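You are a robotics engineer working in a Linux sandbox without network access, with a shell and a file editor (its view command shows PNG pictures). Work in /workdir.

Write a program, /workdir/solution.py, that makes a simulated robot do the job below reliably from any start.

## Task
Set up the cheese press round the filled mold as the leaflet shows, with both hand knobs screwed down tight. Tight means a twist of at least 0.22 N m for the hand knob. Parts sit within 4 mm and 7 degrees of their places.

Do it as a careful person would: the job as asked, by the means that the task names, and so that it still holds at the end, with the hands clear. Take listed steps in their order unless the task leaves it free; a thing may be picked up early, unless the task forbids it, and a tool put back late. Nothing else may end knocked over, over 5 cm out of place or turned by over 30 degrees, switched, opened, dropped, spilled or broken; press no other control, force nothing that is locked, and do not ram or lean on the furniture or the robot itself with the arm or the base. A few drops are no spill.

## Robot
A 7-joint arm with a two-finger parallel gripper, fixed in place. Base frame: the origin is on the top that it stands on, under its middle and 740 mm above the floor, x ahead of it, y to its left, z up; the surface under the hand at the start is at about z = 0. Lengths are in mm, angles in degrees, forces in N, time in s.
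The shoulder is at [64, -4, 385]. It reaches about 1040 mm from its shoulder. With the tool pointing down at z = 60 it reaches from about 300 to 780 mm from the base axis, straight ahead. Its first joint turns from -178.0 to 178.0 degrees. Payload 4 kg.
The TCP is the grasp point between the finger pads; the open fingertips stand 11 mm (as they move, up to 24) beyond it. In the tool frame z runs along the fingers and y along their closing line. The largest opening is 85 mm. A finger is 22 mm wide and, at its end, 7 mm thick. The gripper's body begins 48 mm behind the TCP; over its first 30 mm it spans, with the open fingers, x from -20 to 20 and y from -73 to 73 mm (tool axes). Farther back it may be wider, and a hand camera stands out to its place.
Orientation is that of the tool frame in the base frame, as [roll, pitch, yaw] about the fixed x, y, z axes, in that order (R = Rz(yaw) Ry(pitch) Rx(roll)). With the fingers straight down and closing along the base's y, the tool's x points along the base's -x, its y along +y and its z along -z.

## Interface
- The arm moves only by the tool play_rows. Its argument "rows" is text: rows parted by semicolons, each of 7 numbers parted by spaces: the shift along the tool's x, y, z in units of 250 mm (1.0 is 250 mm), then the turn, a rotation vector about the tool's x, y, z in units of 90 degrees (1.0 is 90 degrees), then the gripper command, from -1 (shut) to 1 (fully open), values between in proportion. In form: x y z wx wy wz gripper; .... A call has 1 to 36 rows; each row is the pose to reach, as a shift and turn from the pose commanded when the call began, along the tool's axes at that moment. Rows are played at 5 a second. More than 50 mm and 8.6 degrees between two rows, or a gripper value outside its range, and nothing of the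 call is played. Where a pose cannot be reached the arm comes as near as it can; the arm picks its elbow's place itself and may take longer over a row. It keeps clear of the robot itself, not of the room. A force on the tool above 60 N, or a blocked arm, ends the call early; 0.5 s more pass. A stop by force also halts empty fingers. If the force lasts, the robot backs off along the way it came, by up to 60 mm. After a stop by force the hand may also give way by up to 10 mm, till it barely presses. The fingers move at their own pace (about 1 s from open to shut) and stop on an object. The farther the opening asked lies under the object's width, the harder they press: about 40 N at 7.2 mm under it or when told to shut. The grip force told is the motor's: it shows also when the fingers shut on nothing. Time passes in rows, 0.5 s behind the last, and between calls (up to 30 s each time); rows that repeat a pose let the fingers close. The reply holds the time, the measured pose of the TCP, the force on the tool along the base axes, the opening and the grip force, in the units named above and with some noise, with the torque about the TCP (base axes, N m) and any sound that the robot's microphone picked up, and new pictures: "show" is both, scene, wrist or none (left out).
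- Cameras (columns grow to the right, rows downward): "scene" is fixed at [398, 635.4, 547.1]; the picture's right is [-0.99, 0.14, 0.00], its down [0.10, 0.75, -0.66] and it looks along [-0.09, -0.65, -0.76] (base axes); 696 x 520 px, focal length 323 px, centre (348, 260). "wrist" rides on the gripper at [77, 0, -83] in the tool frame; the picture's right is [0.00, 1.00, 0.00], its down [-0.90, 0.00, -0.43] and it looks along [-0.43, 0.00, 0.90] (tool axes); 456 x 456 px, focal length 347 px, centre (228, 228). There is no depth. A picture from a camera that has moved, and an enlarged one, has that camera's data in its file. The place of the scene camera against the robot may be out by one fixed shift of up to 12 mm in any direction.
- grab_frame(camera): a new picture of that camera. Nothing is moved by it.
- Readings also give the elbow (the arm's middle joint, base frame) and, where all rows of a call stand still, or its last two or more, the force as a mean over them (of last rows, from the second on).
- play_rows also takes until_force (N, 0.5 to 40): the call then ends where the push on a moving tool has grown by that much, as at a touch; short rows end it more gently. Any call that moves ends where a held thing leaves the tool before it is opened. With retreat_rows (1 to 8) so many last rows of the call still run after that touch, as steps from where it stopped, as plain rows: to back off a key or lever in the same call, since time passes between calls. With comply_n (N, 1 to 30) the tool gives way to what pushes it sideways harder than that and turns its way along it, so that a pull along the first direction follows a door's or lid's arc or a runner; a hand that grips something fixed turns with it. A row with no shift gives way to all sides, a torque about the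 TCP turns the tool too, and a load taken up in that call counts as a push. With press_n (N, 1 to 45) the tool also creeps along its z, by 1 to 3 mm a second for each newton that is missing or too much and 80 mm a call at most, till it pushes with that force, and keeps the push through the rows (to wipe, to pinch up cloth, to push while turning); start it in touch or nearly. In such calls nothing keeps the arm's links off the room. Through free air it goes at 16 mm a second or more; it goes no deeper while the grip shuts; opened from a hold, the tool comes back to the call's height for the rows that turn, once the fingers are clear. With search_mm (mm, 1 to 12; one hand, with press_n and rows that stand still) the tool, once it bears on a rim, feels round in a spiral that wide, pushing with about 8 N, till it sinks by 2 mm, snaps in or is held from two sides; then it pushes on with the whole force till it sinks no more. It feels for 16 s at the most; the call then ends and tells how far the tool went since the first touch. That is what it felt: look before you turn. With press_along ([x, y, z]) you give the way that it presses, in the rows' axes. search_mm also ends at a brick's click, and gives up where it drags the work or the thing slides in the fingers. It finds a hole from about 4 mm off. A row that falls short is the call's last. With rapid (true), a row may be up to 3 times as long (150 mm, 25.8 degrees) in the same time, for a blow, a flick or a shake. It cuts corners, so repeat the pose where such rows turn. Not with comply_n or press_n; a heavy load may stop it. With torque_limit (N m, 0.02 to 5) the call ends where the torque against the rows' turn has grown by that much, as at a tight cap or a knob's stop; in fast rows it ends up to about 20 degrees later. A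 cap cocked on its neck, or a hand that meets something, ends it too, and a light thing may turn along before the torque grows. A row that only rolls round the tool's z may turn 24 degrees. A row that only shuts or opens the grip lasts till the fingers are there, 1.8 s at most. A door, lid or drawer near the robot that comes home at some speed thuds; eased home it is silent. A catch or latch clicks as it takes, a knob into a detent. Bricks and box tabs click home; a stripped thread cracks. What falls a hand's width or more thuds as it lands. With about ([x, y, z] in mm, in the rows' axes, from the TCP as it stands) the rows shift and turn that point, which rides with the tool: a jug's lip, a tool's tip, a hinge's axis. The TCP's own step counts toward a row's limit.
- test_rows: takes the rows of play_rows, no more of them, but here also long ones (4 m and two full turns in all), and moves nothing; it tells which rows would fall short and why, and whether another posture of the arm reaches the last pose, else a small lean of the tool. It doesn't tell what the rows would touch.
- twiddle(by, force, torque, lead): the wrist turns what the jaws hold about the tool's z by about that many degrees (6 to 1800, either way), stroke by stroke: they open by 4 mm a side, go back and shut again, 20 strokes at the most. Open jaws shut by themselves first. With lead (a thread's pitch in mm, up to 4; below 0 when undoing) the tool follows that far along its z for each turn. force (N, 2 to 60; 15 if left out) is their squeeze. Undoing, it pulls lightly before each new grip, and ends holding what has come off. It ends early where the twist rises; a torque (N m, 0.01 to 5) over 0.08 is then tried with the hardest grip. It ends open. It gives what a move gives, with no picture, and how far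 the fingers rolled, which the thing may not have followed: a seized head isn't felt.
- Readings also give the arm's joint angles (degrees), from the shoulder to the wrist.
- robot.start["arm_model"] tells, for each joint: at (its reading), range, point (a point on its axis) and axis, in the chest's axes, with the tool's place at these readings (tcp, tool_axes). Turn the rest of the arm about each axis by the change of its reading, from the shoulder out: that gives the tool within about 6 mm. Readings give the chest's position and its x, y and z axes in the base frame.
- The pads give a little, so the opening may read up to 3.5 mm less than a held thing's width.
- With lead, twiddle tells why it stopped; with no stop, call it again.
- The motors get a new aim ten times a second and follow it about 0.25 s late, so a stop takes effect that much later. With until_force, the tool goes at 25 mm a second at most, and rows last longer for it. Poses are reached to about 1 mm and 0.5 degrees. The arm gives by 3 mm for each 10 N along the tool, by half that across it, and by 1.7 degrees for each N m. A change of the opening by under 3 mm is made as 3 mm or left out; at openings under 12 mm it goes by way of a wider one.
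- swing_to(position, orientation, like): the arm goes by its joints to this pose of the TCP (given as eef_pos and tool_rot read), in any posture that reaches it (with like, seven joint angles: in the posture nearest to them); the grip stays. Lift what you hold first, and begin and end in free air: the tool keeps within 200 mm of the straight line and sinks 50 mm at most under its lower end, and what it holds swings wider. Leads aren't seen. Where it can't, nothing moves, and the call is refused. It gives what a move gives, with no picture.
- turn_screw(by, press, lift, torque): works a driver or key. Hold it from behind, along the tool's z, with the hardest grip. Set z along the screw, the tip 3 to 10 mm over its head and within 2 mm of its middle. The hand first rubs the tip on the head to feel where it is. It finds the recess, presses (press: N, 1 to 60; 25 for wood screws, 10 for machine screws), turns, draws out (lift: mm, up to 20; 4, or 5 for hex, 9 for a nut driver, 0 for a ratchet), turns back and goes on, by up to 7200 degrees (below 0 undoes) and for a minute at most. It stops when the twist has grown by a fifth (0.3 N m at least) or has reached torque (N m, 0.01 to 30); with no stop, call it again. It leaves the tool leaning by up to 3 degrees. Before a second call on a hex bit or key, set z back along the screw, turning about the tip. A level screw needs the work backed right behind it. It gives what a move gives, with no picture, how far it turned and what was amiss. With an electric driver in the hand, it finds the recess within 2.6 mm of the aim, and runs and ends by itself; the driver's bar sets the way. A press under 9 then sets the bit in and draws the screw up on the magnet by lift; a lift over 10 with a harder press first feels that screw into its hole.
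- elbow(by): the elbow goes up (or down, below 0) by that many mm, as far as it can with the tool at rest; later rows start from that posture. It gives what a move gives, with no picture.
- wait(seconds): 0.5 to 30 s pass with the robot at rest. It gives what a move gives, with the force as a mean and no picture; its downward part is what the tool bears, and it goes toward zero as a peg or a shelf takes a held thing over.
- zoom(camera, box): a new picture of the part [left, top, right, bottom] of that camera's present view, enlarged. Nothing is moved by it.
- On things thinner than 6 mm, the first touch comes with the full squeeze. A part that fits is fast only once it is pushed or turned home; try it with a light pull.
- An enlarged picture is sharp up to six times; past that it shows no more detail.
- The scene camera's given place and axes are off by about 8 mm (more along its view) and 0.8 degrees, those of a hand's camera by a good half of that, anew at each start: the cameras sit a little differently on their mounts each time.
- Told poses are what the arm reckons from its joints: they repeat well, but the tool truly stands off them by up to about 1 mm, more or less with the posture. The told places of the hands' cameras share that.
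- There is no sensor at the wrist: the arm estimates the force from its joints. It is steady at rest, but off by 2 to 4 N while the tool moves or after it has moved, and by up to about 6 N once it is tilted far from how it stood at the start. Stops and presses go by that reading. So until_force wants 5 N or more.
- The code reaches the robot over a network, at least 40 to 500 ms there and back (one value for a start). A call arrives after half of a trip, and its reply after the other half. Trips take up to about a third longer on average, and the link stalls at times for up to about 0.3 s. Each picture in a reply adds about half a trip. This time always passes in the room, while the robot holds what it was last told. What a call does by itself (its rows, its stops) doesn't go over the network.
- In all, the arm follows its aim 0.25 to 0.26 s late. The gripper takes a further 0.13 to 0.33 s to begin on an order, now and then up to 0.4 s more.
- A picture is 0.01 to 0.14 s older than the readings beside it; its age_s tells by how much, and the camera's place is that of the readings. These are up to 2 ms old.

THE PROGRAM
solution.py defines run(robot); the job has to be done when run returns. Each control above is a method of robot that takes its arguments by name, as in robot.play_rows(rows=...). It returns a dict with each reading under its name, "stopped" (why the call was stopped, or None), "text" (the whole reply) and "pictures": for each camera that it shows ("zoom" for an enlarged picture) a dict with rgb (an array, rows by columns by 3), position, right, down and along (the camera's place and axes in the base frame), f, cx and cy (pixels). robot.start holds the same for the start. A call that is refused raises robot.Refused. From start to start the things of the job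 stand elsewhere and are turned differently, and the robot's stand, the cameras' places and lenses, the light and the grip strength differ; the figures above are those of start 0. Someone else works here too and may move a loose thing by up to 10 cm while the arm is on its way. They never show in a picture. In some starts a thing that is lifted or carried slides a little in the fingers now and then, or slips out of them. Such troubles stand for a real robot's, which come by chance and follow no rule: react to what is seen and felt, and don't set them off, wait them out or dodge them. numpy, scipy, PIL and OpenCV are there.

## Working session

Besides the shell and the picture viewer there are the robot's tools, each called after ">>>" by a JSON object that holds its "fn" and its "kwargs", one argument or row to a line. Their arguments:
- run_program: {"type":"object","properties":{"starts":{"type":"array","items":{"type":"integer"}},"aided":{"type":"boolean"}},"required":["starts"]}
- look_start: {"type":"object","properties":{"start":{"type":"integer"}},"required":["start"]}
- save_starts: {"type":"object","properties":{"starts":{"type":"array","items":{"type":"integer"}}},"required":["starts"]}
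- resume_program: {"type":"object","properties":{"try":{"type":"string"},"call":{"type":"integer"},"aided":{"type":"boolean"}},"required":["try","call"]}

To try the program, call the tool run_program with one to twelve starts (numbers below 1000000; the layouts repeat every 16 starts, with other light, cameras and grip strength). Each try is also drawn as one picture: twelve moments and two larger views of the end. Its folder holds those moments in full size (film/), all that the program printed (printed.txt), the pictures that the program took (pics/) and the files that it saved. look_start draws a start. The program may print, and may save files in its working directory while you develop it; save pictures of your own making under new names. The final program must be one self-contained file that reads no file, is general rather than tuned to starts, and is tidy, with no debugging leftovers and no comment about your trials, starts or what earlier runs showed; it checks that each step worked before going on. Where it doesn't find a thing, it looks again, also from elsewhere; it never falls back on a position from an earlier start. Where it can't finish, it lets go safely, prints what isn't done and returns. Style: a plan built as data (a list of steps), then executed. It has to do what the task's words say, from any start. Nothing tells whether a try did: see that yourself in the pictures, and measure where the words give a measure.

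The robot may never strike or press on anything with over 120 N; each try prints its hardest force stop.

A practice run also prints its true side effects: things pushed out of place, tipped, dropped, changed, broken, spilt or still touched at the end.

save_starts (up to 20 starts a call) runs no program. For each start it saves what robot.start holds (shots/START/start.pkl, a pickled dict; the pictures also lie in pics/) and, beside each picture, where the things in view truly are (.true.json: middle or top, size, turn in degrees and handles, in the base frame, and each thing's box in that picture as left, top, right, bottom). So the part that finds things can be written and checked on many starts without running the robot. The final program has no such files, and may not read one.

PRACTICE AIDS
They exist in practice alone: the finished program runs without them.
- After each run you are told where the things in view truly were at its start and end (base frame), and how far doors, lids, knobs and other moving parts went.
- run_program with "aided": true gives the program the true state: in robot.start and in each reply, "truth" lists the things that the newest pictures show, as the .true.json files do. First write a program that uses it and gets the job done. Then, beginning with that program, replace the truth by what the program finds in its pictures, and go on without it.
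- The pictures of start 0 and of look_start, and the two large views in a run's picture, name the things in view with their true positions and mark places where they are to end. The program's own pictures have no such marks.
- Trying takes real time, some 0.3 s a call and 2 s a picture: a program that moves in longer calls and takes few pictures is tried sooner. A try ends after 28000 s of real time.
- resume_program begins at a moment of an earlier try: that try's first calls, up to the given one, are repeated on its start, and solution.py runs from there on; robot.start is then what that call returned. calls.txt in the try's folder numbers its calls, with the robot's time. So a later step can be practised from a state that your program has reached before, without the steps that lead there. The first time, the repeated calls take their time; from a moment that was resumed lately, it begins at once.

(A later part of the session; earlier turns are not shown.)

```bash
cd /workdir/dev && cat src/f_work.py
```

```text
# ---------------------------------------------------------------- the plan

SLACK = 2.5


@dataclass(frozen=True)
class Step:
    action: str                 # the Worker's method that does it
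    words: str
    kind: Kind = None
    place: float = 0.0          # along the line of the rods
    entry: float = 0.0          # height of the part's foot from which it is lowered by touch
    seat: float = 0.0           # height of its foot where it comes to rest
    past: float = 6.0           # how far below that height the seat is felt for
    slack: float = SLACK        # how far above it the foot may seem to stay


RODS = (("first", -ROD_OFFSET), ("second", ROD_OFFSET))
THREAD_START, THREAD_END, THREAD_PITCH = 215.0, 208.0, 1.25     # the heights are of a knob's foot
PLAN = [
    Step("find_press", "press base found"),
    Step("survey", "parts found"),
    Step("add_part", "whey pan between the pins", PAN, 0.0, 60.0, 33.0, slack=22.0),
    Step("add_part", "filled mold in the pan", MOLD, 0.0, 53.0, 37.0),
    Step("add_part", "follower on the curd", FOLLOWER, 0.0, 114.0, 87.0),
    Step("add_part", "pusher block on the follower", PUSHER, 0.0, 125.0, 99.0),
    Step("add_part", "pressure bar over both rods", BAR, 0.0, ROD_TOP, 145.0),
    *(Step("add_part", f"spring on the {n} rod", SPRING, x, ROD_TOP, 163.0, past=-1.0) for n, x in RODS),
    *(Step("add_part", f"thrust collar on the {n} rod", COLLAR, x, ROD_TOP, 197.0, past=-1.0) for n, x in RODS),
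    *(Step("add_knob", f"hand knob screwed onto the {n} rod", KNOB, x, ROD_TOP, THREAD_START) for n, x in RODS),
    Step("tighten", "both hand knobs tight"),
    Step("stand_clear", "hand clear of the press"),
]
PARTS = [step.kind for step in PLAN if step.kind]

# Where to look for things, in the table's frame.
LOOKOUTS = ((-320, 40), (320, 80), (0, -220), (0, 260), (-470, -220), (470, -220), (-470, 260), (560, 60))
HOVER = 70.0                    # between the look at a part and the grip on it
BAR_GRIP = 20.0                 # off the bar's middle, so that one of its holes is in view
TURNING_LEANS = (-56, 44)       # the hand's leans between which a fallen part is turned
WOUND_BACK = 60.0               # the swivel from which a knob is turned, far from the wrist's limit
TIGHT = 0.34                    # N m
CREEP = 0.65                    # how far the hand gives way outwards as it sets a part down
TOLERANCE = 3.6                 # of a fitted part's place
TRIES = 10


@dataclass
class Grip:
    """One way, or an array of ways, to take a thing from the table."""
    tool: np.ndarray
    thing: np.ndarray
    next_tilt: np.ndarray       # in which it can be put down from this grip, towards the camera's side
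    square: np.ndarray          # it can be fitted from this grip
    width: float                # of the thing between the fingers
    cost: np.ndarray

    def pick(self, k):
        return Grip(*(np.broadcast_to(a, self.cost.shape + np.shape(a)[len(self.cost.shape):])[k]
                      for a in vars(self).values()))


def upright_grips(thing):
    kind = thing.kind
    headings = np.arange(0, 360, 180.0 if kind is BAR else 60.0 if kind is PAN else 7.5)
    sides = ([-kind.grip_offset, kind.grip_offset] if kind.grip_offset else
             {BAR: [BAR_GRIP, 0, -45, 45], SPRING: [0, -6, 6]}.get(kind, [0]))
    headings, leans, sides = grid(headings, span(64, 4), sides)
    things = thing.pose @ turn(vec(z=headings))
    bite = (kind.height - kind.grip_floor) / 2
    height = kind.grip_floor + np.maximum(bite, fingertip_drop(bite, leans))
    aside = vec(0, sides, height) if kind.grip_offset else vec(sides, 0, height)
    tools = things @ shift(aside) @ stance(0 * leans, leans) @ shift([0, 0, bite - fingertip(kind.grip_width)])
    square = (leans == 0) & ((sides == sides[0]) | (kind.grip_offset > 0))
    return Grip(tools, things, 0 * leans, square, kind.grip_width, 100 * ~square + 2 * np.abs(leans))


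def turning_grips(thing):
    """Grips across a fallen thing; the cheap ones let the hand turn it towards upright."""
    kind, bite = thing.kind, 6.0
    turns, leans, signs = grid(np.arange(0, 360, 15.0 if thing.tilt == 180 else 180.0), span(56, 4), [1, -1])
    if kind is KNOB and thing.tilt < 180:
        signs = np.where(turns == 0, 1, -1)
    floor = max(thing.bottom, 0.0)
    things = shift(floor * UP) @ resting(kind, thing.middle, thing.heading + turns, signs * thing.tilt)
    centres = apply(things, vec(z=[np.mean(kind.body)]))[:, 0]
    centres[:, 2] = np.maximum(centres[:, 2], floor + 1.5 + fingertip_drop(bite, leans))
    tools = shift(centres) @ stance(thing.heading + turns, leans) @ shift([0, 0, bite - fingertip(kind.grip_width)])
    tilts = signs * (90 if thing.tilt == 180 else 0)
    ends = leans + tilts - signs * thing.tilt
    turned = (TURNING_LEANS[0] <= ends) & (ends <= TURNING_LEANS[1])
    strain = np.abs(leans - np.mean(TURNING_LEANS)) + turned * np.abs(ends - np.mean(TURNING_LEANS)) * 1.5
    return Grip(tools, things, np.where(turned, tilts, signs * thing.tilt), False, kind.grip_width,
                np.where(turned, 0.5 * strain, 200 + strain))


def end_grips(thing):
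    """Grips on the ends of a lying thing, for fetching it from beside something."""
    kind, bite = thing.kind, 6.0
    turns, leans, sides = grid([90, -90], span(56, 4), [0, -6, 6])
    floor = max(thing.bottom, 0.0)
    heights = np.maximum(kind.radius, 1.5 + fingertip_drop(bite, leans)) + floor
    tools = (shift(vec(*thing.middle[:2], heights)) @ turn(vec(z=thing.heading + turns)) @ shift(vec(sides))
             @ stance(0 * leans, leans) @ shift([0, 0, bite - fingertip(kind.height)]))
    things = np.broadcast_to(shift(floor * UP) @ resting(kind, thing.middle, thing.heading, 90), tools.shape)
    return Grip(tools, things, 90, False, kind.height, 200 + np.abs(leans) + np.abs(sides))


def fingertip_drop(bite, leans):
    """How far a leaning finger's lowest corner lies under the point that it grips."""
    return bite * np.cos(np.radians(leans)) + FINGER_HALF_WIDTH * np.abs(np.sin(np.radians(leans)))


class Worker:
    def __init__(self, robot):
        self.robot = robot
        self.arm = Arm(robot)
        self.room = Room()
        self.mount = np.eye(4)  # the hand camera's true pose in its told one
        self.held = None        # with its pose in the tool frame
        self.grip = None        # by which it was taken
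        self.misfits = 0        # the failed tries with that grip
        self.retakes = 0        # how often the part of the present step was taken out again
        self.overviews = []
        self.last_place = None  # of the part in hand or in mind
        self.tumbled = set()    # the kinds of which a part may have fallen over
        self.in_vain = []       # the places where it went for a part since it last got one

    # ------------------------------------------------------------ looking and travelling

    def look(self, fingers_margin=4):
        picture = self.robot.grab_frame(camera="wrist")["pictures"]["wrist"]
        view = View(picture, self.mount)
        view.tool = camera_pose(picture) @ inverse(self.arm.told_mount)
        onto_readings = shift(origin(self.arm.pose) - origin(view.tool))
        view.tool, view.camera = onto_readings @ view.tool, onto_readings @ view.camera
        cover_hand(view, self.arm.width, fingers_margin)
        return view

    def look_past_hand(self):
        """A picture without the hand and what it holds."""
        view = self.look()
        if self.held:
            view.cover(apply(view.tool @ self.held.pose, hull_points(self.held.kind)))
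        return view

    def table_only(self, view):
        """Leaves only the table and the loose things in a picture."""
        for hull in self.room.stand_hulls() + self.room.backdrop_hulls() + self.room.press_hulls():
            view.cover(hull)
        return view

    def look_for(self, kind):
        """A picture without the rods, the stand and such things of a kind as are fitted already."""
        view = self.look()
        twins = [apply(t.pose, hull_points(kind)) for t in self.room.fitted if t.kind is kind]
        for hull in self.room.stand_hulls() + self.room.backdrop_hulls() + self.room.rod_hulls() + twins:
            view.cover(hull)
        return view

    def balls(self):
        balls = [hand_balls(self.arm.width), hand_balls(self.arm.opening)]
        if self.held:
            return np.concatenate([balls[0], moved_balls(self.held.pose, thing_balls(self.held.kind))])
        return np.concatenate(balls)

    def floor(self):
        """How high to stay on the way: above all loose things, wherever they may be moved to."""
        if self.room.leaflet is None:
            return LEAFLET_HEIGHT + 20
        return max([kind.height for kind in PARTS if self.still_loose(kind) > 0], default=0) + 25

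    def travel(self, goal):
        """Goes to a pose. Gives False, without moving, where there is no way."""
        for margin in (18.0, 8.0):
            for way in routes(self.arm, self.room, goal, self.balls(), margin, self.floor()):
                if self.arm.can_follow(way):
                    if not self.arm.follow(way, 30.0 if self.held else 42.0):
                        raise Setback("the way was cut short")
                    return True
        return False

    def unwind(self):
        """Swings the arm back to its usual posture, high above the table and with the wrist nearly straight."""
        arm = self.arm
        for radius, lean in ((560, -40), (520, -25), (430, 0)):
            _, heading, _, swivel, _, _ = arm.polar_now()
            high, unwound = (arm.from_polar(np.array([radius, heading, 380, s, 0, lean])) for s in (swivel, 0))
            self.travel(high)
            note("unwinding", arm.joints, arm.pose[2, 3])
            if arm.pose[2, 3] > 360 and arm.swing(unwound):
                note("unwound", arm.joints)
                return

    def travel_to_any(self, goals, costs, tries=6):
        """Goes to the cheapest of some poses that it can get to, and gives that one's index."""
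        if self.arm.wound_up() and (self.misfits or not self.held):
            self.unwind()
        for k in np.argsort(costs)[:tries]:
            if np.isfinite(costs[k]) and self.travel(goals[k]):
                return k
        raise Setback("found no way there")

    def swivels(self, poses):
        wrist = self.arm.elbow_and_wrist(poses)[1]
        return wrap(bearing(poses[..., :3, 0]) - bearing(wrist - self.arm.shoulder))

    def room_for(self, poses, balls, but=(), spare=0.0):
        """The clearance at each pose; minus infinity where the arm can't take the pose."""
        clearance = np.full(len(poses), -np.inf)
        able = self.arm.reaches(poses, spare) & (np.abs(self.swivels(poses)) < MOST_SWIVEL)
        if able.any():
            clearance[able] = np.minimum(self.room.clearance(moved_balls(poses[able], balls), but),
                                         self.room.clearance(self.arm.forearm_balls(poses[able]), but, False))
        return clearance

    def aim_at(self, point, distance, swivel=0.0, lean=-20.0, past_things=False):
        """Brings a point into the middle of the hand camera's view."""
        headings, leans, distances = grid(span(180, 15)[1:], np.arange(-55, 40, 10.0),
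                                          distance * np.array([0.8, 1.0, 1.2]))
        poses = stance(headings, leans)
        camera = poses @ self.arm.told_mount
        eyes = point - distances[:, None] * camera[:, :3, 2]
        poses = shift(eyes - origin(camera)) @ poses
        sight = point + np.linspace(0.05, 1, 30)[:, None] * (eyes - point)[:, None]
        good = ((self.room_for(poses, self.balls(), spare=10) > 25) & (camera[:, 2, 2] < -0.65)
                & (poses[:, 2, 3] > self.floor() + 30) & (poses[:, 2, 3] < 440))
        gaps = self.room.distance(sight[:, 6:]) if past_things else stand_distance(sight)
        costs = (np.abs(leans - lean) + 0.2 * np.abs(self.swivels(poses) - swivel)
                 + 60 * np.abs(distances / distance - 1) + 60 * (gaps.min(1) < 15))
        self.travel_to_any(poses, np.where(good, costs, np.inf))

    # ------------------------------------------------------------ finding the press and the parts

    def guesses_at_press(self):
        """Places where the press may be: as the scene camera shows it, then all round."""
        view = View(self.robot.grab_frame(camera="scene")["pictures"]["scene"])
        for thing in sightings(view, BOARD, 0.35)[:2]:
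            yield thing.middle
        for heading in (0, 45, -45, 90, -90):
            yield apply(turn([0, 0, heading]), vec([460.0]))[0]

    def find_press(self, step=None):
        for guess in self.guesses_at_press():
            self.aim_at(guess, 470.0)
            found = sightings(self.look(25), BOARD, 0.55)
            if found:
                pose = found[0].pose
                self.room.board = pose @ turn([0, 0, 180 * (origin(inverse(pose))[1] > 0)])
                if self.calibrate():
                    return
        raise Setback("the press base was not found")

    def calibrate(self):
        """Finds the camera's place on its mount together with the press, from several sides."""
        views = []
        for swivel, lean in ((-110, -25), (-40, -5), (40, -15), (110, -25)):
            self.aim_at(origin(self.room.board) + [0, 0, 60], 410.0, swivel, lean)
            views.append(self.look(20))
        board, spread = self.room.board, (15, 15, 0.7, 0, 0, 3)
        for edges_of, reaches, colour in ((press_outline({}), (24, 24, 16, 10, 6), "wood"),
                                          (press_outline({}), (5, 3, 2), None),
                                          (press_outline(self.room.rods_bare_from()), (5, 4, 3, 2, 2), None)):
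            board[2, 3] = 0
            board, change, share = fit(views, edges_of, board, board, spread, reaches,
                                       (5, 5, 6, 0.5, 0.5, 0.5), colour)
            self.mount = self.mount @ change
            for view in views:
                view.camera = view.camera @ change
        self.room.board = self.room.table = board
        self.overviews = views
        return share > 0.6

    def follow_press(self):
        """Finds the press anew after it has been shifted, and with it all that is fitted to it."""
        room, views = self.room, []
        for swivel in (-60, 60):
            self.aim_at(origin(room.board) + [0, 0, 60], 450.0, swivel, -15)
            views.append(self.look_past_hand())
        found = max((match_on_table(view, BOARD, origin(room.board), 120) for view in views), key=lambda t: t.score)
        board = found.pose @ turn([0, 0, 180 * (found.pose[:3, 0] @ room.board[:3, 0] < 0)])
        board[2, 3] = room.board[2, 3]
        for bare, reaches in (({}, (8, 5, 3)), (room.rods_bare_from(), (4, 3, 2))):
            board, _, share = fit(views, press_outline(bare), board, board, (4, 4, 0.1, 0, 0, 2), reaches)
< truncated lines 285-508 >
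...   # ------------------------------------------------------------ putting down

    def check_grip(self, view):
        """Finds how the part sits in the fingers now. Too little of the pan is in view for that."""
        kind = self.held.kind
        seen = Thing(kind, view.tool @ self.held.pose, 1.0) if kind is PAN else find_in_fingers(view, self.held)
        note("in hand", kind.name, seen.score, origin(inverse(view.tool) @ seen.pose) - origin(self.held.pose), rotation_vector(inverse(view.tool) @ seen.pose @ inverse(self.held.pose)))
        if seen.score < 0.2 or not self.holds():
            raise Setback(f"the {kind.name} is not seen in the fingers")
        self.held.pose = inverse(view.tool) @ seen.pose
        view.cover(apply(seen.pose, hull_points(kind)))

    def check_press(self, view):
        """Brings the press's pose up to date with a picture from close by. Gives whether it is there."""
        board = self.room.board
        pose, _, share = fit([view], press_outline(self.room.rods_bare_from()), board, board,
                             (0.5, 0.5, 0.1, 0, 0, 0.1), (4, 3, 2))
        note("press", share, origin(inverse(board) @ pose), rotation_vector(inverse(board) @ pose))
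        if share > 0.35:
            self.room.board = pose
        return share > 0.35

    def let_go(self):
        arm, kind = self.arm, self.held.kind
        thing = Thing(kind, arm.pose @ self.held.pose, 1.0)
        self.held = None
        arm.grip(self.grip.width + 14)
        arm.line(arm.backed(HOVER), 20.0)
        return thing

    def free_spots(self, kind):
        """The best places near the hand for putting a part down."""
        arm, room = self.arm, self.room
        spots = apply(room.table, vec(*grid(span(520, 40), span(280, 40))))
        size = max(kind.half_length, kind.radius)
        radii = np.linalg.norm((spots - arm.shoulder)[:, :2], axis=1)
        space = np.minimum(room.distance(spots + 10 * UP), room.distance(spots + 90 * UP)) - size
        costs = np.linalg.norm(spots - origin(arm.pose), axis=1) - 5 * np.minimum(space, 80)
        good = np.flatnonzero((space > 25) & (radii > 300 + size) & (radii < 680 - size))
        return spots[good[np.argsort(costs[good])][:30]]

    def set_aside(self):
        """Puts the held part down on a free spot where it can be gripped better."""
        arm, kind, tilt = self.arm, self.held.kind, self.grip.next_tilt
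        spots = self.free_spots(kind)
        which, headings = grid(np.arange(len(spots)), np.arange(0, 360, 15.0))
        targets = resting(kind, spots[which], headings, tilt)
        poses = targets @ inverse(self.held.pose)
        clearance = np.min([self.room_for(p, self.balls(), spare=10) for p in
                            (poses, shift(40 * UP) @ poses, poses @ shift([0, 0, -HOVER]))], 0)
        costs = np.where(clearance > 20, 3 * which + 0.3 * np.abs(self.swivels(poses)), np.inf)
        if tilt:
            for k in np.argsort(costs)[:60]:
                costs[k] -= 300 * (self.grips(Thing(kind, resting(kind, spots[which[k]], headings[k] + 180 * (tilt < 0),
                                                                  abs(tilt)))).cost.min() < 100)
        k = self.travel_to_any(shift(40 * UP) @ poses, costs)
        if self.misfits < 3:
            self.check_grip(self.look())
        goal = targets[k] @ inverse(self.held.pose)
        arm.line(shift(30 * UP) @ goal)
        arm.feel(shift(-6 * UP) @ goal, 7.0, 2.5)
        thing = self.let_go()
        thing.pose = resting(kind, thing.middle, bearing(thing.pose[:3, 2]) if tilt else thing.heading, abs(tilt))
        self.room.loose.insert(0, thing)

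    def bring_over(self, step):
        """Carries the held part to just above its place. Gives that place's pose at table height."""
        arm, room, kind = self.arm, self.room, step.kind
        headings = np.arange(0, 360, 180.0 if kind is BAR else 60.0 if kind is PAN else 15.0)
        places = shift([step.place, 0, 0]) @ turn(vec(z=headings))
        poses = room.board @ places @ inverse(self.held.pose)
        aside = [0, 0, 0] if step.entry < ROD_TOP else [0, 34, 0] if kind is BAR else [-kind.radius - 2, 0, 0]
        hovers = shift((step.entry + 30) * UP) @ poses @ shift(aside)
        balls = hand_balls(kind.grip_width + 14)
        clearance = np.min([self.room_for(p, balls[balls[:, 2] < -20], spare=5) for p in
                            (hovers, shift(step.seat * UP) @ poses, shift((step.seat + HOVER) * UP) @ poses)], 0)
        costs = 0.2 * np.abs(self.swivels(hovers) - WOUND_BACK * (kind is KNOB)) - np.clip(clearance, 0, 35)
        k = self.travel_to_any(hovers, np.where(clearance > 4, costs, np.inf))
        view = self.look()
        self.check_grip(view)
        if not self.check_press(view):
            self.follow_press()
            raise Setback("the press is not where it was")
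        place = room.board @ places[k]
        if kind in (MOLD, FOLLOWER, PUSHER):
            place[:2, 3] += 0.5 * (room.fitted[-1].pose - place)[:2, 3]
        if step.entry < ROD_TOP:
            place[:2, 3] -= CREEP * unit((origin(place) - arm.shoulder)[:2])
        return place

    def foot(self):
        """The height of the held part's foot above the table."""
        return (self.arm.pose @ self.held.pose)[2, 3] - self.room.board[2, 3]

    def lower_onto(self, step, place):
        """Lowers the held part at its place, feeling round where it catches. Gives whether it got down."""
        arm = self.arm
        tool = place @ inverse(self.held.pose)
        down = step.seat + (SLACK if self.retakes else step.slack)
        arm.line(shift((step.entry + 14) * UP) @ tool)
        arm.arrive(shift((step.entry + 4) * UP) @ tool)
        note("lined up", origin(arm.pose) - origin(tool) - (step.entry + 4) * UP, arm.force)
        for _ in range(3):
            arm.feel(arm.raised(step.seat - step.past - self.foot()), 7.0, 3.0)
            caught = self.foot()
            note("lowered", caught, (origin(arm.pose) - origin(tool))[:2], arm.force)
            if caught < down or not self.holds():
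                break
            arm.call("play_rows", rows=arm.rows([arm.aim] * 2), press_n=9, search_mm=4)
            note("searched", self.foot(), (origin(arm.pose) - origin(tool))[:2])
            if not down < self.foot() < caught - 3:
                break
            arm.line(arm.raised(4))
        return self.foot() < down and self.holds()

    def lift_off(self, step):
        """Draws the held part up out of the press, gently. Gives whether it came free."""
        arm = self.arm
        arm.line(arm.raised(4))
        arm.feel(arm.raised(step.entry + 20 - self.foot()), 9.0, 3.0)
        note("lifted off", self.foot(), arm.force)
        if self.foot() < step.entry + 5:
            arm.line(arm.raised(-3))
        return self.foot() > step.entry + 2

    def inspect(self, step, thing):
        """Looks at a part that was just let go. Gives it as seen, and whether it sits at its place."""
        room, kind = self.room, step.kind
        view = self.look()
        self.check_press(view)
        if kind is FOLLOWER:
            view.keep_only(apply(room.fitted[-1].pose, spokes(32) * 45.5 + MOLD.height * UP))
        place = origin(room.board @ shift([step.place, 0, step.seat]))
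        poses = shift([[*origin(thing.pose)[:2], place[2]], place]) @ turn(vec(z=thing.heading))
        seen = max((fit_thing([view], Thing(kind, pose), pose, (1, 1, 0.3, 0.3, 0.3, 1.0 * (kind is BAR)), 2.0)
                    for pose in poses), key=lambda t: t.score)
        error = np.linalg.norm(origin(seen.pose) - place)
        note("placed", seen.score, colour_share(view, seen), origin(seen.pose) - place, origin(seen.pose) - origin(poses[0]), angle_between(seen.pose[:3, 2], UP))
        return seen, seen.score > 0.3 and colour_share(view, seen) > 0.4 and error < TOLERANCE

    def add_part(self, step):
        arm, kind = self.arm, step.kind
        self.fetch(kind)
        seated = self.lower_onto(step, self.bring_over(step))
        if not seated and self.holds() and self.lift_off(step):
            raise Setback(f"the {kind.name} did not go down to its place")
        held, tool = self.held, arm.pose
        seen, in_place = self.inspect(step, self.let_go())
        if in_place or seated and self.retakes == 2:
            self.room.fitted.append(seen)
            return
        self.retakes += 1
        arm.feel(tool, 9.0)
        arm.grip(0)
        self.held = held
        self.lift_off(step)
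        raise Setback(f"the {kind.name} does not sit at its place")

    # ------------------------------------------------------------ the knobs

    def hand_height(self, knob):
        return knob.pose[2, 3] + KNOB.grip_floor + fingertip(KNOB.grip_width)

    def screw(self, knob, distance):
        """Screws down the knob between the open fingers. Gives whether it came tight, and after how far."""
        arm, done = self.arm, 0.0
        for _ in range(6):
            arm.swivel_to(WOUND_BACK)
            upright = righting(-arm.aim[:3, 2]) @ arm.aim
            goal = shift([*origin(knob.pose)[:2], self.hand_height(knob)] - origin(upright)) @ upright
            if np.linalg.norm(origin(goal) - origin(arm.pose)) > 0.8:
                arm.line(goal)
            degrees = np.clip((distance - done) / THREAD_PITCH * 360, 30, 720)
            reply = arm.call("twiddle", by=float(degrees), force=20, torque=TIGHT, lead=THREAD_PITCH)
            advance = abs(reply["fingers rolled"]) / 360 * THREAD_PITCH
            done += advance
            knob.pose[2, 3] -= advance
            note("twiddle", reply["fingers rolled"], knob.pose[2, 3], reply["stopped"], origin(arm.pose) - origin(knob.pose))
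            if reply["stopped"] or done > distance - 0.2:
                break
        return "twist" in (reply["stopped"] or ""), done

    def leave_knob(self):
        self.arm.grip(KNOB.grip_width + 20)
        self.arm.line(self.arm.backed(HOVER))
        self.arm.raise_elbow()

    def start_thread(self):
        """Turns the held knob on its rod under a light push. Gives the angle, or 0 if a pull lifts it off."""
        arm = self.arm
        axis = shift(origin(arm.pose @ self.held.pose))
        rolls = np.linspace(0, 160, 23)[1:]
        arm.call("play_rows", rows=arm.rows(axis @ turn(vec(z=-rolls)) @ inverse(axis) @ arm.aim), press_n=6)
        before = self.foot()
        note("started", rolls[-1], before, arm.force, arm.joints)
        arm.feel(arm.raised(6), 8.0, 1.5)
        note("pulled", self.foot(), arm.force)
        return rolls[-1] * (self.foot() < before + 1.2)

    def add_knob(self, step):
        arm = self.arm
        self.fetch(KNOB)
        seated = self.lower_onto(step, self.bring_over(step))
        if not self.holds():
            raise Setback("the hand knob has left the fingers")
        turned = self.start_thread() if seated and self.foot() > step.seat - 4.5 else 0.0
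        if not turned and self.lift_off(step):
            raise Setback("the hand knob did not take the thread")
        knob = Thing(KNOB, self.room.board @ shift([step.place, 0, THREAD_START - turned / 360 * THREAD_PITCH]))
        self.held = None
        self.room.fitted.append(knob)
        arm.grip(KNOB.grip_width + 20)
        self.screw(knob, knob.pose[2, 3] - THREAD_END - 1.0)
        self.leave_knob()

    def take_knob(self, knob):
        """Brings the open fingers round a knob on its rod."""
        arm = self.arm
        arm.opening = KNOB.grip_width + 20
        poses = shift([*origin(knob.pose)[:2], self.hand_height(knob)]) @ stance(np.arange(0, 360, 15.0))
        hovers = shift(HOVER * UP) @ poses
        free = self.room_for(hovers, self.balls(), spare=5) > 10
        k = self.travel_to_any(hovers, np.where(free, np.abs(self.swivels(poses) - WOUND_BACK), np.inf))
        view = self.look()
        seen = fit_thing([view], knob, knob.pose, (0.3, 0.3, 3, 0, 0, 0), 2.0)
        note("knob", seen.score, origin(seen.pose) - origin(knob.pose))
        if seen.score < 0.35:
            self.follow_press()
            raise Setback("the hand knob is not where it was")
        if not arm.feel(poses[k], 9.0):
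            raise Setback("the fingers did not get round the hand knob")

    def tighten(self, step):
        """Screws the knobs down in turn, so that the bar stays level, till both are tight."""
        knobs = [t for t in self.room.fitted if t.kind is KNOB]
        was_tight = False
        for count in range(12):
            knob = knobs[(count + 1) % 2]
            self.take_knob(knob)
            tight, advance = self.screw(knob, 1.25 * THREAD_PITCH)
            self.leave_knob()
            if tight and was_tight and advance < 0.06 * THREAD_PITCH:
                return
            was_tight = tight
        raise Setback("the hand knobs did not come tight")

    def stand_clear(self, step=None):
        """Puts down whatever is in the hand, and brings the hand up."""
        arm = self.arm
        if self.held:
            try:
                self.grip.next_tilt, self.misfits = 0, TRIES
                self.set_aside()
            except Setback:
                for _ in range(3):
                    if not arm.feel(arm.raised(-170), 7.0):
                        break
                self.let_go()
        arm.feel(arm.raised(60), 12.0)

    # ------------------------------------------------------------ setbacks

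    def recover(self):
        """Takes stock of the hand after a setback and brings it up clear."""
        arm = self.arm
        arm.call("wait", seconds=1.0)
        self.misfits += 1
        if self.held and not self.holds():
            self.last_place = origin(arm.pose @ self.held.pose)
            self.tumbled.add(self.held.kind)
            note("LOST", self.held.kind.name, origin(arm.pose @ self.held.pose))
            arm.grip(self.grip.width + 14)
            self.held = None
        for _ in range(4):
            if self.room.clearance(moved_balls(arm.pose, self.balls())) > 10 or not arm.feel(arm.raised(30), 10.0):
                break
        arm.raise_elbow()

    def carry_out(self, step):
        """Does a step, with fresh tries after setbacks. Gives whether it is done."""
        fitted, self.retakes = len(self.room.fitted), 0
        for _ in range(TRIES):
            with suppress(Setback, self.robot.Refused):
                if len(self.room.fitted) == fitted:
                    getattr(self, step.action)(step)
                return True
            with suppress(self.robot.Refused):
                self.recover()
        return False


def run(robot):
    worker = Worker(robot)
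    for index, step in enumerate(PLAN):
        note("STEP", step.words)
        if not worker.carry_out(step):
            worker.carry_out(PLAN[-1])
            print("Not done: " + "; ".join(s.words for s in PLAN[index:-1] or PLAN[-1:]) + ".")
            return
    print("The cheese press is set up and both hand knobs are tight.")
```

```bash
cd /workdir/dev && sed -n 283,510p src/f_work.py
```

```text
        for bare, reaches in (({}, (8, 5, 3)), (room.rods_bare_from(), (4, 3, 2))):
            board, _, share = fit(views, press_outline(bare), board, board, (4, 4, 0.1, 0, 0, 2), reaches)
        note("followed press", found.score, share, origin(inverse(room.board) @ board), rotation_vector(inverse(room.board) @ board))
        if share > 0.4:
            for thing in room.fitted:
                thing.pose = board @ inverse(room.board) @ thing.pose
            room.board = board

    def still_loose(self, kind):
        """How many things of a kind must be lying on the table."""
        away = self.room.fitted + [self.held] * bool(self.held)
        return PARTS.count(kind) - sum(t.kind is kind for t in away)

    def missing(self, kind):
        return sum(t.kind is kind for t in self.room.loose) < self.still_loose(kind)

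    def take_stock(self, views, sure=()):
        """Brings the list of loose things up to date with some pictures."""
        kinds = [kind for kind in dict.fromkeys(PARTS) if self.still_loose(kind) > 0]
        things = [verified(views, t) for view in views for kind in kinds
                  for t in sightings(view, kind, tilts=kind.tilts * (kind in self.tumbled))]
        things = [t for t in things if t.score > 0.5]
        things += [t for t in self.room.loose if not any(shows_gone(view, t) for view in views)]
        things = [t for t in things if sum(np.linalg.norm(t.middle - p) < 25 for p in self.in_vain) < 2]
        kept = list(sure)
        for thing in sorted(things, key=lambda t: -t.score):
            apart = not any(overlap(thing, t) for t in kept)
            if apart and sum(t.kind is thing.kind for t in kept) < self.still_loose(thing.kind):
                kept.append(thing)
        self.room.loose = kept

    def lookout(self, spot):
        return apply(self.room.table, vec([spot[0]], [spot[1]]))[0]

    def survey(self, step=None):
        """Finds the wall, the leaflet and the parts."""
        room = self.room
        self.last_place = origin(room.board)
        for count, spot in enumerate(LOOKOUTS):
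            with suppress(Setback):
                self.aim_at(self.lookout(spot), 540.0)
                self.overviews.append(self.look())
            if count == 0:
                continue
            room.wall = find_wall(self.overviews, room.table)
            if room.leaflet is None:
                room.leaflet = find_leaflet([self.table_only(view) for view in self.overviews], room.table)
            if room.leaflet is not None:
                room.loose = []
                self.take_stock([self.table_only(view) for view in self.overviews])
                if len(room.loose) == len(PARTS):
                    return
        if room.leaflet is None:
            raise Setback("the leaflet was not found")

    def search(self, kind):
        """Looks for a part round the place where it was last, on the press and all over the table."""
        room = self.room
        near, press = self.last_place * [1, 1, 0], origin(room.board) + 40 * UP
        spots = sorted((self.lookout(s) for s in LOOKOUTS), key=lambda p: np.linalg.norm(p - near))
        for swivel in (0, 100, -100):
            stops = [(near, 400.0, swivel)] + [(press, 380.0, swivel + s) for s in (-50, 50) if kind in self.tumbled]
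            for point, distance, side in stops + [(p, 500.0, swivel) for p in spots]:
                try:
                    self.aim_at(point, distance, side, past_things=point is not press)
                except Setback:
                    continue
                view = self.look_for(kind)
                on_press = kind in self.tumbled and distance < 450
                strays = matches_on_press([view], kind, room.rests(kind, press, 180.0)) if on_press else []
                self.take_stock([self.table_only(view)])
                if self.missing(kind) and strays and likeliest(strays).score > 0.5:
                    room.loose.append(likeliest(strays))
                    self.take_stock([])
                if not self.missing(kind):
                    return
            self.tumbled.add(kind)
            self.in_vain = []
        if not any(t.kind is kind for t in room.loose):
            raise Setback(f"no {kind.name} was found")

    def examine(self, thing):
        """Finds from two sides how a part lies, unless it can only be standing on the table."""
        kind, views = thing.kind, []
        rests = self.room.rests(kind, thing.middle, 36.0)
        if not (rests or kind.tilts):
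            return
        for swivel in (75, -75):
            self.aim_at(thing.middle, 235.0 + max(kind.radius, kind.half_length), swivel, 5.0, past_things=True)
            views.append(self.look_for(kind))
        found = matches_on_table(views, kind, thing.middle) + matches_on_press(views, kind, rests)
        self.note_place(thing, likeliest(found), self.table_only(views[-1]))

    def note_place(self, thing, seen, view):
        """Takes over what a close look has shown of a part and its neighbours."""
        self.room.loose.remove(thing)
        if seen.score < 0.4:
            self.take_stock([view])
            raise self.mishap(thing, f"the {thing.kind.name} is not where it was")
        thing.pose, thing.score = seen.pose, 1.0
        self.take_stock([view], [thing])

    def mishap(self, thing, words):
        self.last_place = thing.middle
        self.tumbled.add(thing.kind)
        return Setback(words)

    # ------------------------------------------------------------ picking up

    def grips(self, thing):
        """The ways to grip a thing, with an infinite cost where there is no room."""
        grips = self.priced(turning_grips(thing) if thing.tilt else upright_grips(thing), thing)
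        if thing.tilt == 90 and not np.isfinite(grips.cost).any():
            return self.priced(end_grips(thing), thing)
        return grips

    def priced(self, grips, thing):
        """Adds to the grips' costs what the reach and the room round them make of them."""
        tools, balls = grips.tool, hand_balls(grips.width + 20)
        clearance = np.min([self.room_for(tools @ shift([0, 0, -back]), balls, [thing]) - margin
                            for back, margin in ((0, 0), (HOVER / 2, 0), (HOVER, 6))], 0)
        body = moved_balls(tools, balls)
        above_table = (body[..., 2] - body[..., 3] - 4 * (balls[:, 2] < -20)).min(1) > 0
        good = (clearance > 2) & above_table & self.arm.reaches(shift(30 * UP) @ tools)
        for rise in np.arange(30, 180, 30):
            good[good] = self.room.clearance(body[good] + [0, 0, rise, 0], [thing], stand=False) > 2
        costs = (grips.cost + 0.1 * np.abs(self.swivels(tools)) - 3 * np.clip(clearance, 0, 16)
                 + 12 * ~self.arm.reaches(tools, 8))
        grips.cost = np.where(good, costs, np.inf)
        return grips

    def measure(self, thing):
        """A close look at a part on the table."""
        kind, view = thing.kind, self.look_for(thing.kind)
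        if thing.standing:
            match = match_on_table(self.table_only(view), kind, thing.middle, max(20.0, kind.half_length))
            seen = Thing(kind, fit_on_table([view], match, 2.5).pose, match.score)
        else:                   # it was examined just now, and one view tells less
            seen = Thing(kind, thing.pose, 1.0 - shows_gone(view, thing))
        note("measured", thing.kind.name, seen.score, seen.middle - thing.middle)
        if kind is PAN:
            seen.pose = towards_lug(view, seen)
        self.note_place(thing, seen, self.table_only(view))

    def hover_over(self, thing):
        """Goes to where the fingers point at a part, and measures it there. Gives the grip."""
        for count in range(5):
            grips = self.grips(thing)
            self.arm.opening = grips.width + 20
            hovers = grips.tool @ shift([0, 0, -HOVER])
            errors = inverse(self.arm.pose) @ hovers
            here = (np.linalg.norm(origin(errors), axis=1) < 12) & (np.abs(rotation_vector(errors)).max(1) < 6)
            costs = grips.cost - 15 * here
            k = np.argmin(costs)
            if count and here[k] and np.isfinite(costs[k]):
                self.arm.line(hovers[k])
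                return grips.pick(k)
            self.travel_to_any(hovers, costs)
            self.measure(thing)
        raise Setback(f"found no grip on the {thing.kind.name}")

    def reach_for(self, thing):
        """Brings the open fingers round a part. Gives the grip."""
        arm, kind = self.arm, thing.kind
        grip = self.hover_over(thing)
        hover = arm.aim
        arrived = arm.feel(grip.tool, 9.0)
        view = self.look()
        seen = fit_on_table([view], Thing(kind, grip.thing), 1.2)
        note("before closing", arrived, seen.score, colour_share(view, seen), origin(seen.pose) - origin(grip.thing))
        if seen.score < 0.3:    # its edges may be lost in the hand's shadow
            seen.pose = grip.thing
        if not arrived or colour_share(view, seen) < (0.7 if seen.score < 0.3 else 0.3):
            arm.line(hover)
            raise self.mishap(thing, f"the {kind.name} is not between the fingers")
        goal = seen.pose @ inverse(grip.thing) @ grip.tool
        if np.linalg.norm(origin(goal) - origin(arm.pose)) > 1:
            arm.line(goal)
        grip.thing = seen.pose
        return grip

    def holds(self):
        return max(self.grip.width - 5, 1.0) < self.arm.width < self.grip.width + 3

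    def pick_up(self, thing):
        """Grips a part and lifts it a little."""
        arm, kind = self.arm, thing.kind
        self.grip = self.reach_for(thing)
        arm.grip(0)
        note("gripped", kind.name, arm.width, self.grip.square, self.grip.next_tilt)
        if not self.holds():
            arm.grip(self.grip.width + 20)
            arm.line(arm.backed(HOVER))
            raise self.mishap(thing, f"the fingers did not shut on the {kind.name}")
        relative = inverse(arm.pose) @ self.grip.thing
        aside = Thing(kind, relative).middle[1]
        relative[1, 3] += np.sign(aside) * kind.grip_offset - aside
        self.room.loose.remove(thing)
        self.held, self.misfits = Thing(kind, relative), 0
        lifts = np.concatenate([vec(z=[25.0])] + [spokes(12) * r + 25 * UP for r in (10, 20, 35, 50)])
        poses = shift(lifts) @ arm.aim
        above = apply(poses, moved_balls(relative, thing_balls(kind))[:, :3]) * [1, 1, 0] + PLATE[0] * UP
        free = (box_distance(above, *PLATE).min(1) > 18) & (self.room_for(poses, self.balls()) > 2)
        if not arm.line(poses[np.argmax(free)], 10.0):
            raise Setback(f"the {kind.name} did not come up")

    def fetch(self, kind):
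        """Gets a part into a square grip, setting it upright or in an easier place first if need be."""
        for _ in range(6):
            if not self.held:
                if self.in_vain:
                    self.take_stock([])
                if self.missing(kind):
                    self.search(kind)
                thing = next(t for t in self.room.loose if t.kind is kind)
                self.in_vain.append(thing.middle)
                if kind in self.tumbled:
                    self.examine(thing)
                self.pick_up(thing)
                self.in_vain = []
            if self.grip.square and self.misfits < 2:
                return
            self.set_aside()
        raise Setback(f"found no square grip on the {kind.name}")

    # ------------------------------------------------------------ putting down

    def check_grip(self, view):
```

```bash
cd /workdir/runs/028_start128 && ls | head -100 && tail -60 notes.log | cut -c1-220
```

```text
calls.log
calls.txt
film
film.png
notes.log
pics
printed.txt
rec.pkl
solution.py
state000.pkl
state016.pkl
state025.pkl
state045.pkl
state063.pkl
state082.pkl
state158.pkl
state394.pkl
v002.jpg
v003.jpg
v004.jpg
v005.jpg
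v006.jpg
v007.jpg
v008.jpg
v009.jpg
v010.jpg
v011.jpg
v012.jpg
v013.jpg
v014.jpg
v015.jpg
v016.jpg
v017.jpg
v018.jpg
v019.jpg
v020.jpg
v021.jpg
v022.jpg
v023.jpg
v024.jpg
v025.jpg
v026.jpg
v027.jpg
v028.jpg
v029.jpg
v030.jpg
v031.jpg
v032.jpg
v033.jpg
v034.jpg
v035.jpg
v036.jpg
v037.jpg
v038.jpg
v039.jpg
v040.jpg
v041.jpg
v042.jpg
v043.jpg
v044.jpg
v045.jpg
v046.jpg
v047.jpg
v048.jpg
v049.jpg
v050.jpg
v051.jpg
v052.jpg
v053.jpg
v054.jpg
v055.jpg
v056.jpg
v057.jpg
v058.jpg
v059.jpg
v060.jpg
v061.jpg
v062.jpg
v063.jpg
v064.jpg
v065.jpg
v066.jpg
v067.jpg
v068.jpg
v069.jpg
v070.jpg
v071.jpg
v072.jpg
v073.jpg
v074.jpg
v075.jpg
v076.jpg
v077.jpg
v078.jpg
v079.jpg
v080.jpg
v081.jpg
v082.jpg
v083.jpg
v084.jpg
[590 c320 p80] calib 0.33 [240.98 372.93  30.16] 46.66 [0. 0. 0.] [0. 0. 0.]
[590 c320 p80] calib 0.32 [267.42 377.14  32.28] 36.7 [0. 0. 0.] [0. 0. 0.]
[590 c320 p80] calib 0.31 [267.56 377.27  32.34] 36.71 [0. 0. 0.] [0. 0. 0.]
[590 c320 p80] rests [(0, 0, 31, 0.73), (0, 0, 31, 0.73), (0, 0, 31, 0.48), (0, 0, 31, 0.48), (0, 0, 29, 0.33)]
[596 c323 p81] measured pressure bar 1.0 [0. 0. 0.]
[601 c326 p82] before closing False 1.0 1.0 [-0.69  0.04  0.34]
[603 c327 p82] SETBACK the pressure bar is not between the fingers
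[607 c331 p83] rests [(0, 0, 30, 0.77), (0, 0, 3, 0.41), (0, 0, 29, 0.4), (0, 0, -2, 0.26), (0, 0, 76, 0.25)]
[607 c331 p83] rests [(0, 0, 30, 0.77), (0, 0, 3, 0.41), (0, 0, 29, 0.4), (0, 0, -2, 0.26), (0, 0, 76, 0.25)]
[613 c334 p84] rests [(0, 0, 28, 0.77), (0, 0, 29, 0.77), (0, 0, 7, 0.29), (0, 0, -3, 0.28), (0, 0, 0, 0.14)]
[613 c334 p84] rests [(0, 0, 28, 0.77), (0, 0, 29, 0.77), (0, 0, 7, 0.29), (0, 0, -3, 0.28), (0, 0, 0, 0.14)]
[618 c337 p85] rests [(0, 0, 30, 0.76), (0, 0, 0, 0.43), (0, 0, 2, 0.41), (0, 0, 62, 0.29), (0, 0, 59, 0.28)]
[618 c337 p85] rests [(0, 0, 30, 0.76), (0, 0, 0, 0.43), (0, 0, 2, 0.41), (0, 0, 62, 0.29), (0, 0, 59, 0.28)]
[670 c370 p96] calib 0.38 [241.16 398.42  -0.12] 49.04 [0. 0. 0.] [0. 0. 0.]
[670 c370 p96] calib 0.97 [257.16 390.96  31.94] 48.9 [0. 0. 0.] [0. 0. 0.]
[670 c370 p96] calib 0.97 [257.16 390.96  31.94] 48.91 [0. 0. 0.] [0. 0. 0.]
[670 c370 p96] calib 0.35 [264.14 384.68  32.03] 42.98 [0. 0. 0.] [0. 0. 0.]
[670 c370 p96] calib 0.34 [264.27 384.61  32.01] 42.91 [0. 0. 0.] [0. 0. 0.]
[670 c370 p96] calib 0.24 [264.14 379.85  29.47] 35.79 [0. 0. 0.] [0. 0. 0.]
[670 c370 p96] calib 0.24 [264.15 379.84  29.42] 35.86 [0. 0. 0.] [0. 0. 0.]
[670 c370 p96] calib 0.98 [257.17 390.97  31.94] 48.9 [0. 0. 0.] [0. 0. 0.]
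[670 c370 p96] calib 0.98 [257.16 390.96  31.95] 48.91 [0. 0. 0.] [0. 0. 0.]
[670 c370 p96] calib 0.27 [256.29 361.86  67.  ] 31.77 [0. 0. 0.] [0. 0. 0.]
[670 c370 p96] calib 0.29 [256.13 361.61  67.07] 31.76 [0. 0. 0.] [0. 0. 0.]
[670 c370 p96] calib 0.29 [236.93 370.92  27.28] 43.88 [0. 0. 0.] [0. 0. 0.]
[670 c370 p96] calib 0.29 [237.02 371.03  27.27] 43.92 [0. 0. 0.] [0. 0. 0.]
[670 c370 p96] calib 0.31 [237.64 369.09  32.78] 42.37 [0. 0. 0.] [0. 0. 0.]
[670 c370 p96] calib 0.3 [237.42 368.75  32.86] 42.42 [0. 0. 0.] [0. 0. 0.]
[670 c370 p96] rests [(0, 0, 31, 0.77), (0, 0, 31, 0.77), (0, 0, 30, 0.46), (0, 1, 0, 0.4), (0, 1, 0, 0.33)]
[675 c373 p97] measured pressure bar 1.0 [0. 0. 0.]
[681 c376 p98] before closing False 1.04 1.0 [-0.69 -0.12  0.14]
[683 c377 p98] SETBACK the pressure bar is not between the fingers
[696 c384 p100] calib 0.39 [263.35 373.12   0.11] 49.15 [0. 0. 0.] [0. 0. 0.]
[696 c384 p100] calib 0.3 [245.87 408.01   0.86] 48.94 [0. 0. 0.] [0. 0. 0.]
[696 c384 p100] calib 0.98 [257.43 391.74  32.03] 48.96 [0. 0. 0.] [0. 0. 0.]
[696 c384 p100] calib 0.98 [257.44 391.75  32.03] 48.95 [0. 0. 0.] [0. 0. 0.]
[696 c384 p100] calib 0.48 [254.66 393.51  32.52] 51.94 [0. 0. 0.] [0. 0. 0.]
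[696 c384 p100] calib 0.47 [254.78 393.5   32.62] 51.87 [0. 0. 0.] [0. 0. 0.]
[696 c384 p100] calib 0.45 [264.43 384.86  31.44] 41.95 [0. 0. 0.] [0. 0. 0.]
[696 c384 p100] calib 0.44 [264.46 384.91  31.43] 41.98 [0. 0. 0.] [0. 0. 0.]
[696 c384 p100] calib 0.14 [241.57 381.41  32.45] 66.66 [0. 0. 0.] [0. 0. 0.]
[696 c384 p100] calib 0.14 [241.65 381.45  32.44] 66.62 [0. 0. 0.] [0. 0. 0.]
[696 c384 p100] calib 0.3 [265.16 379.86  29.4 ] 36.6 [0. 0. 0.] [0. 0. 0.]
[696 c384 p100] calib 0.31 [265.1  379.75  29.41] 36.64 [0. 0. 0.] [0. 0. 0.]
[696 c384 p100] calib 0.98 [257.43 391.74  32.03] 48.96 [0. 0. 0.] [0. 0. 0.]
[696 c384 p100] calib 0.98 [257.44 391.75  32.03] 48.95 [0. 0. 0.] [0. 0. 0.]
[696 c384 p100] calib 0.26 [257.52 361.56  67.24] 31.58 [0. 0. 0.] [0. 0. 0.]
[696 c384 p100] calib 0.26 [257.48 361.51  67.22] 31.58 [0. 0. 0.] [0. 0. 0.]
[696 c384 p100] calib 0.52 [260.11 389.56  32.52] 51.76 [0. 0. 0.] [0. 0. 0.]
[696 c384 p100] calib 0.52 [260.06 389.59  32.59] 51.76 [0. 0. 0.] [0. 0. 0.]
[696 c384 p100] calib 0.4 [247.3  380.47  31.17] 45.13 [0. 0. 0.] [0. 0. 0.]
[696 c384 p100] calib 0.39 [247.23 380.41  31.12] 45.16 [0. 0. 0.] [0. 0. 0.]
[696 c384 p100] calib 0.31 [237.35 368.15  32.85] 41.31 [0. 0. 0.] [0. 0. 0.]
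[696 c384 p100] calib 0.31 [237.34 368.15  32.84] 41.3 [0. 0. 0.] [0. 0. 0.]
[696 c384 p100] rests [(0, 0, 31, 0.76), (0, 0, 31, 0.76), (0, 0, 31, 0.45), (0, 0, 31, 0.44), (0, 0, 29, 0.37)]
[702 c387 p101] measured pressure bar 1.0 [0. 0. 0.]
[707 c390 p102] before closing True 0.98 1.0 [-1.12 -0.84  0.25]
[710 c392 p102] gripped pressure bar 35.9 False -0.0
[712 c393 p102] SETBACK the pressure bar did not come up
[731 c401 p102] cpu 76.67
```

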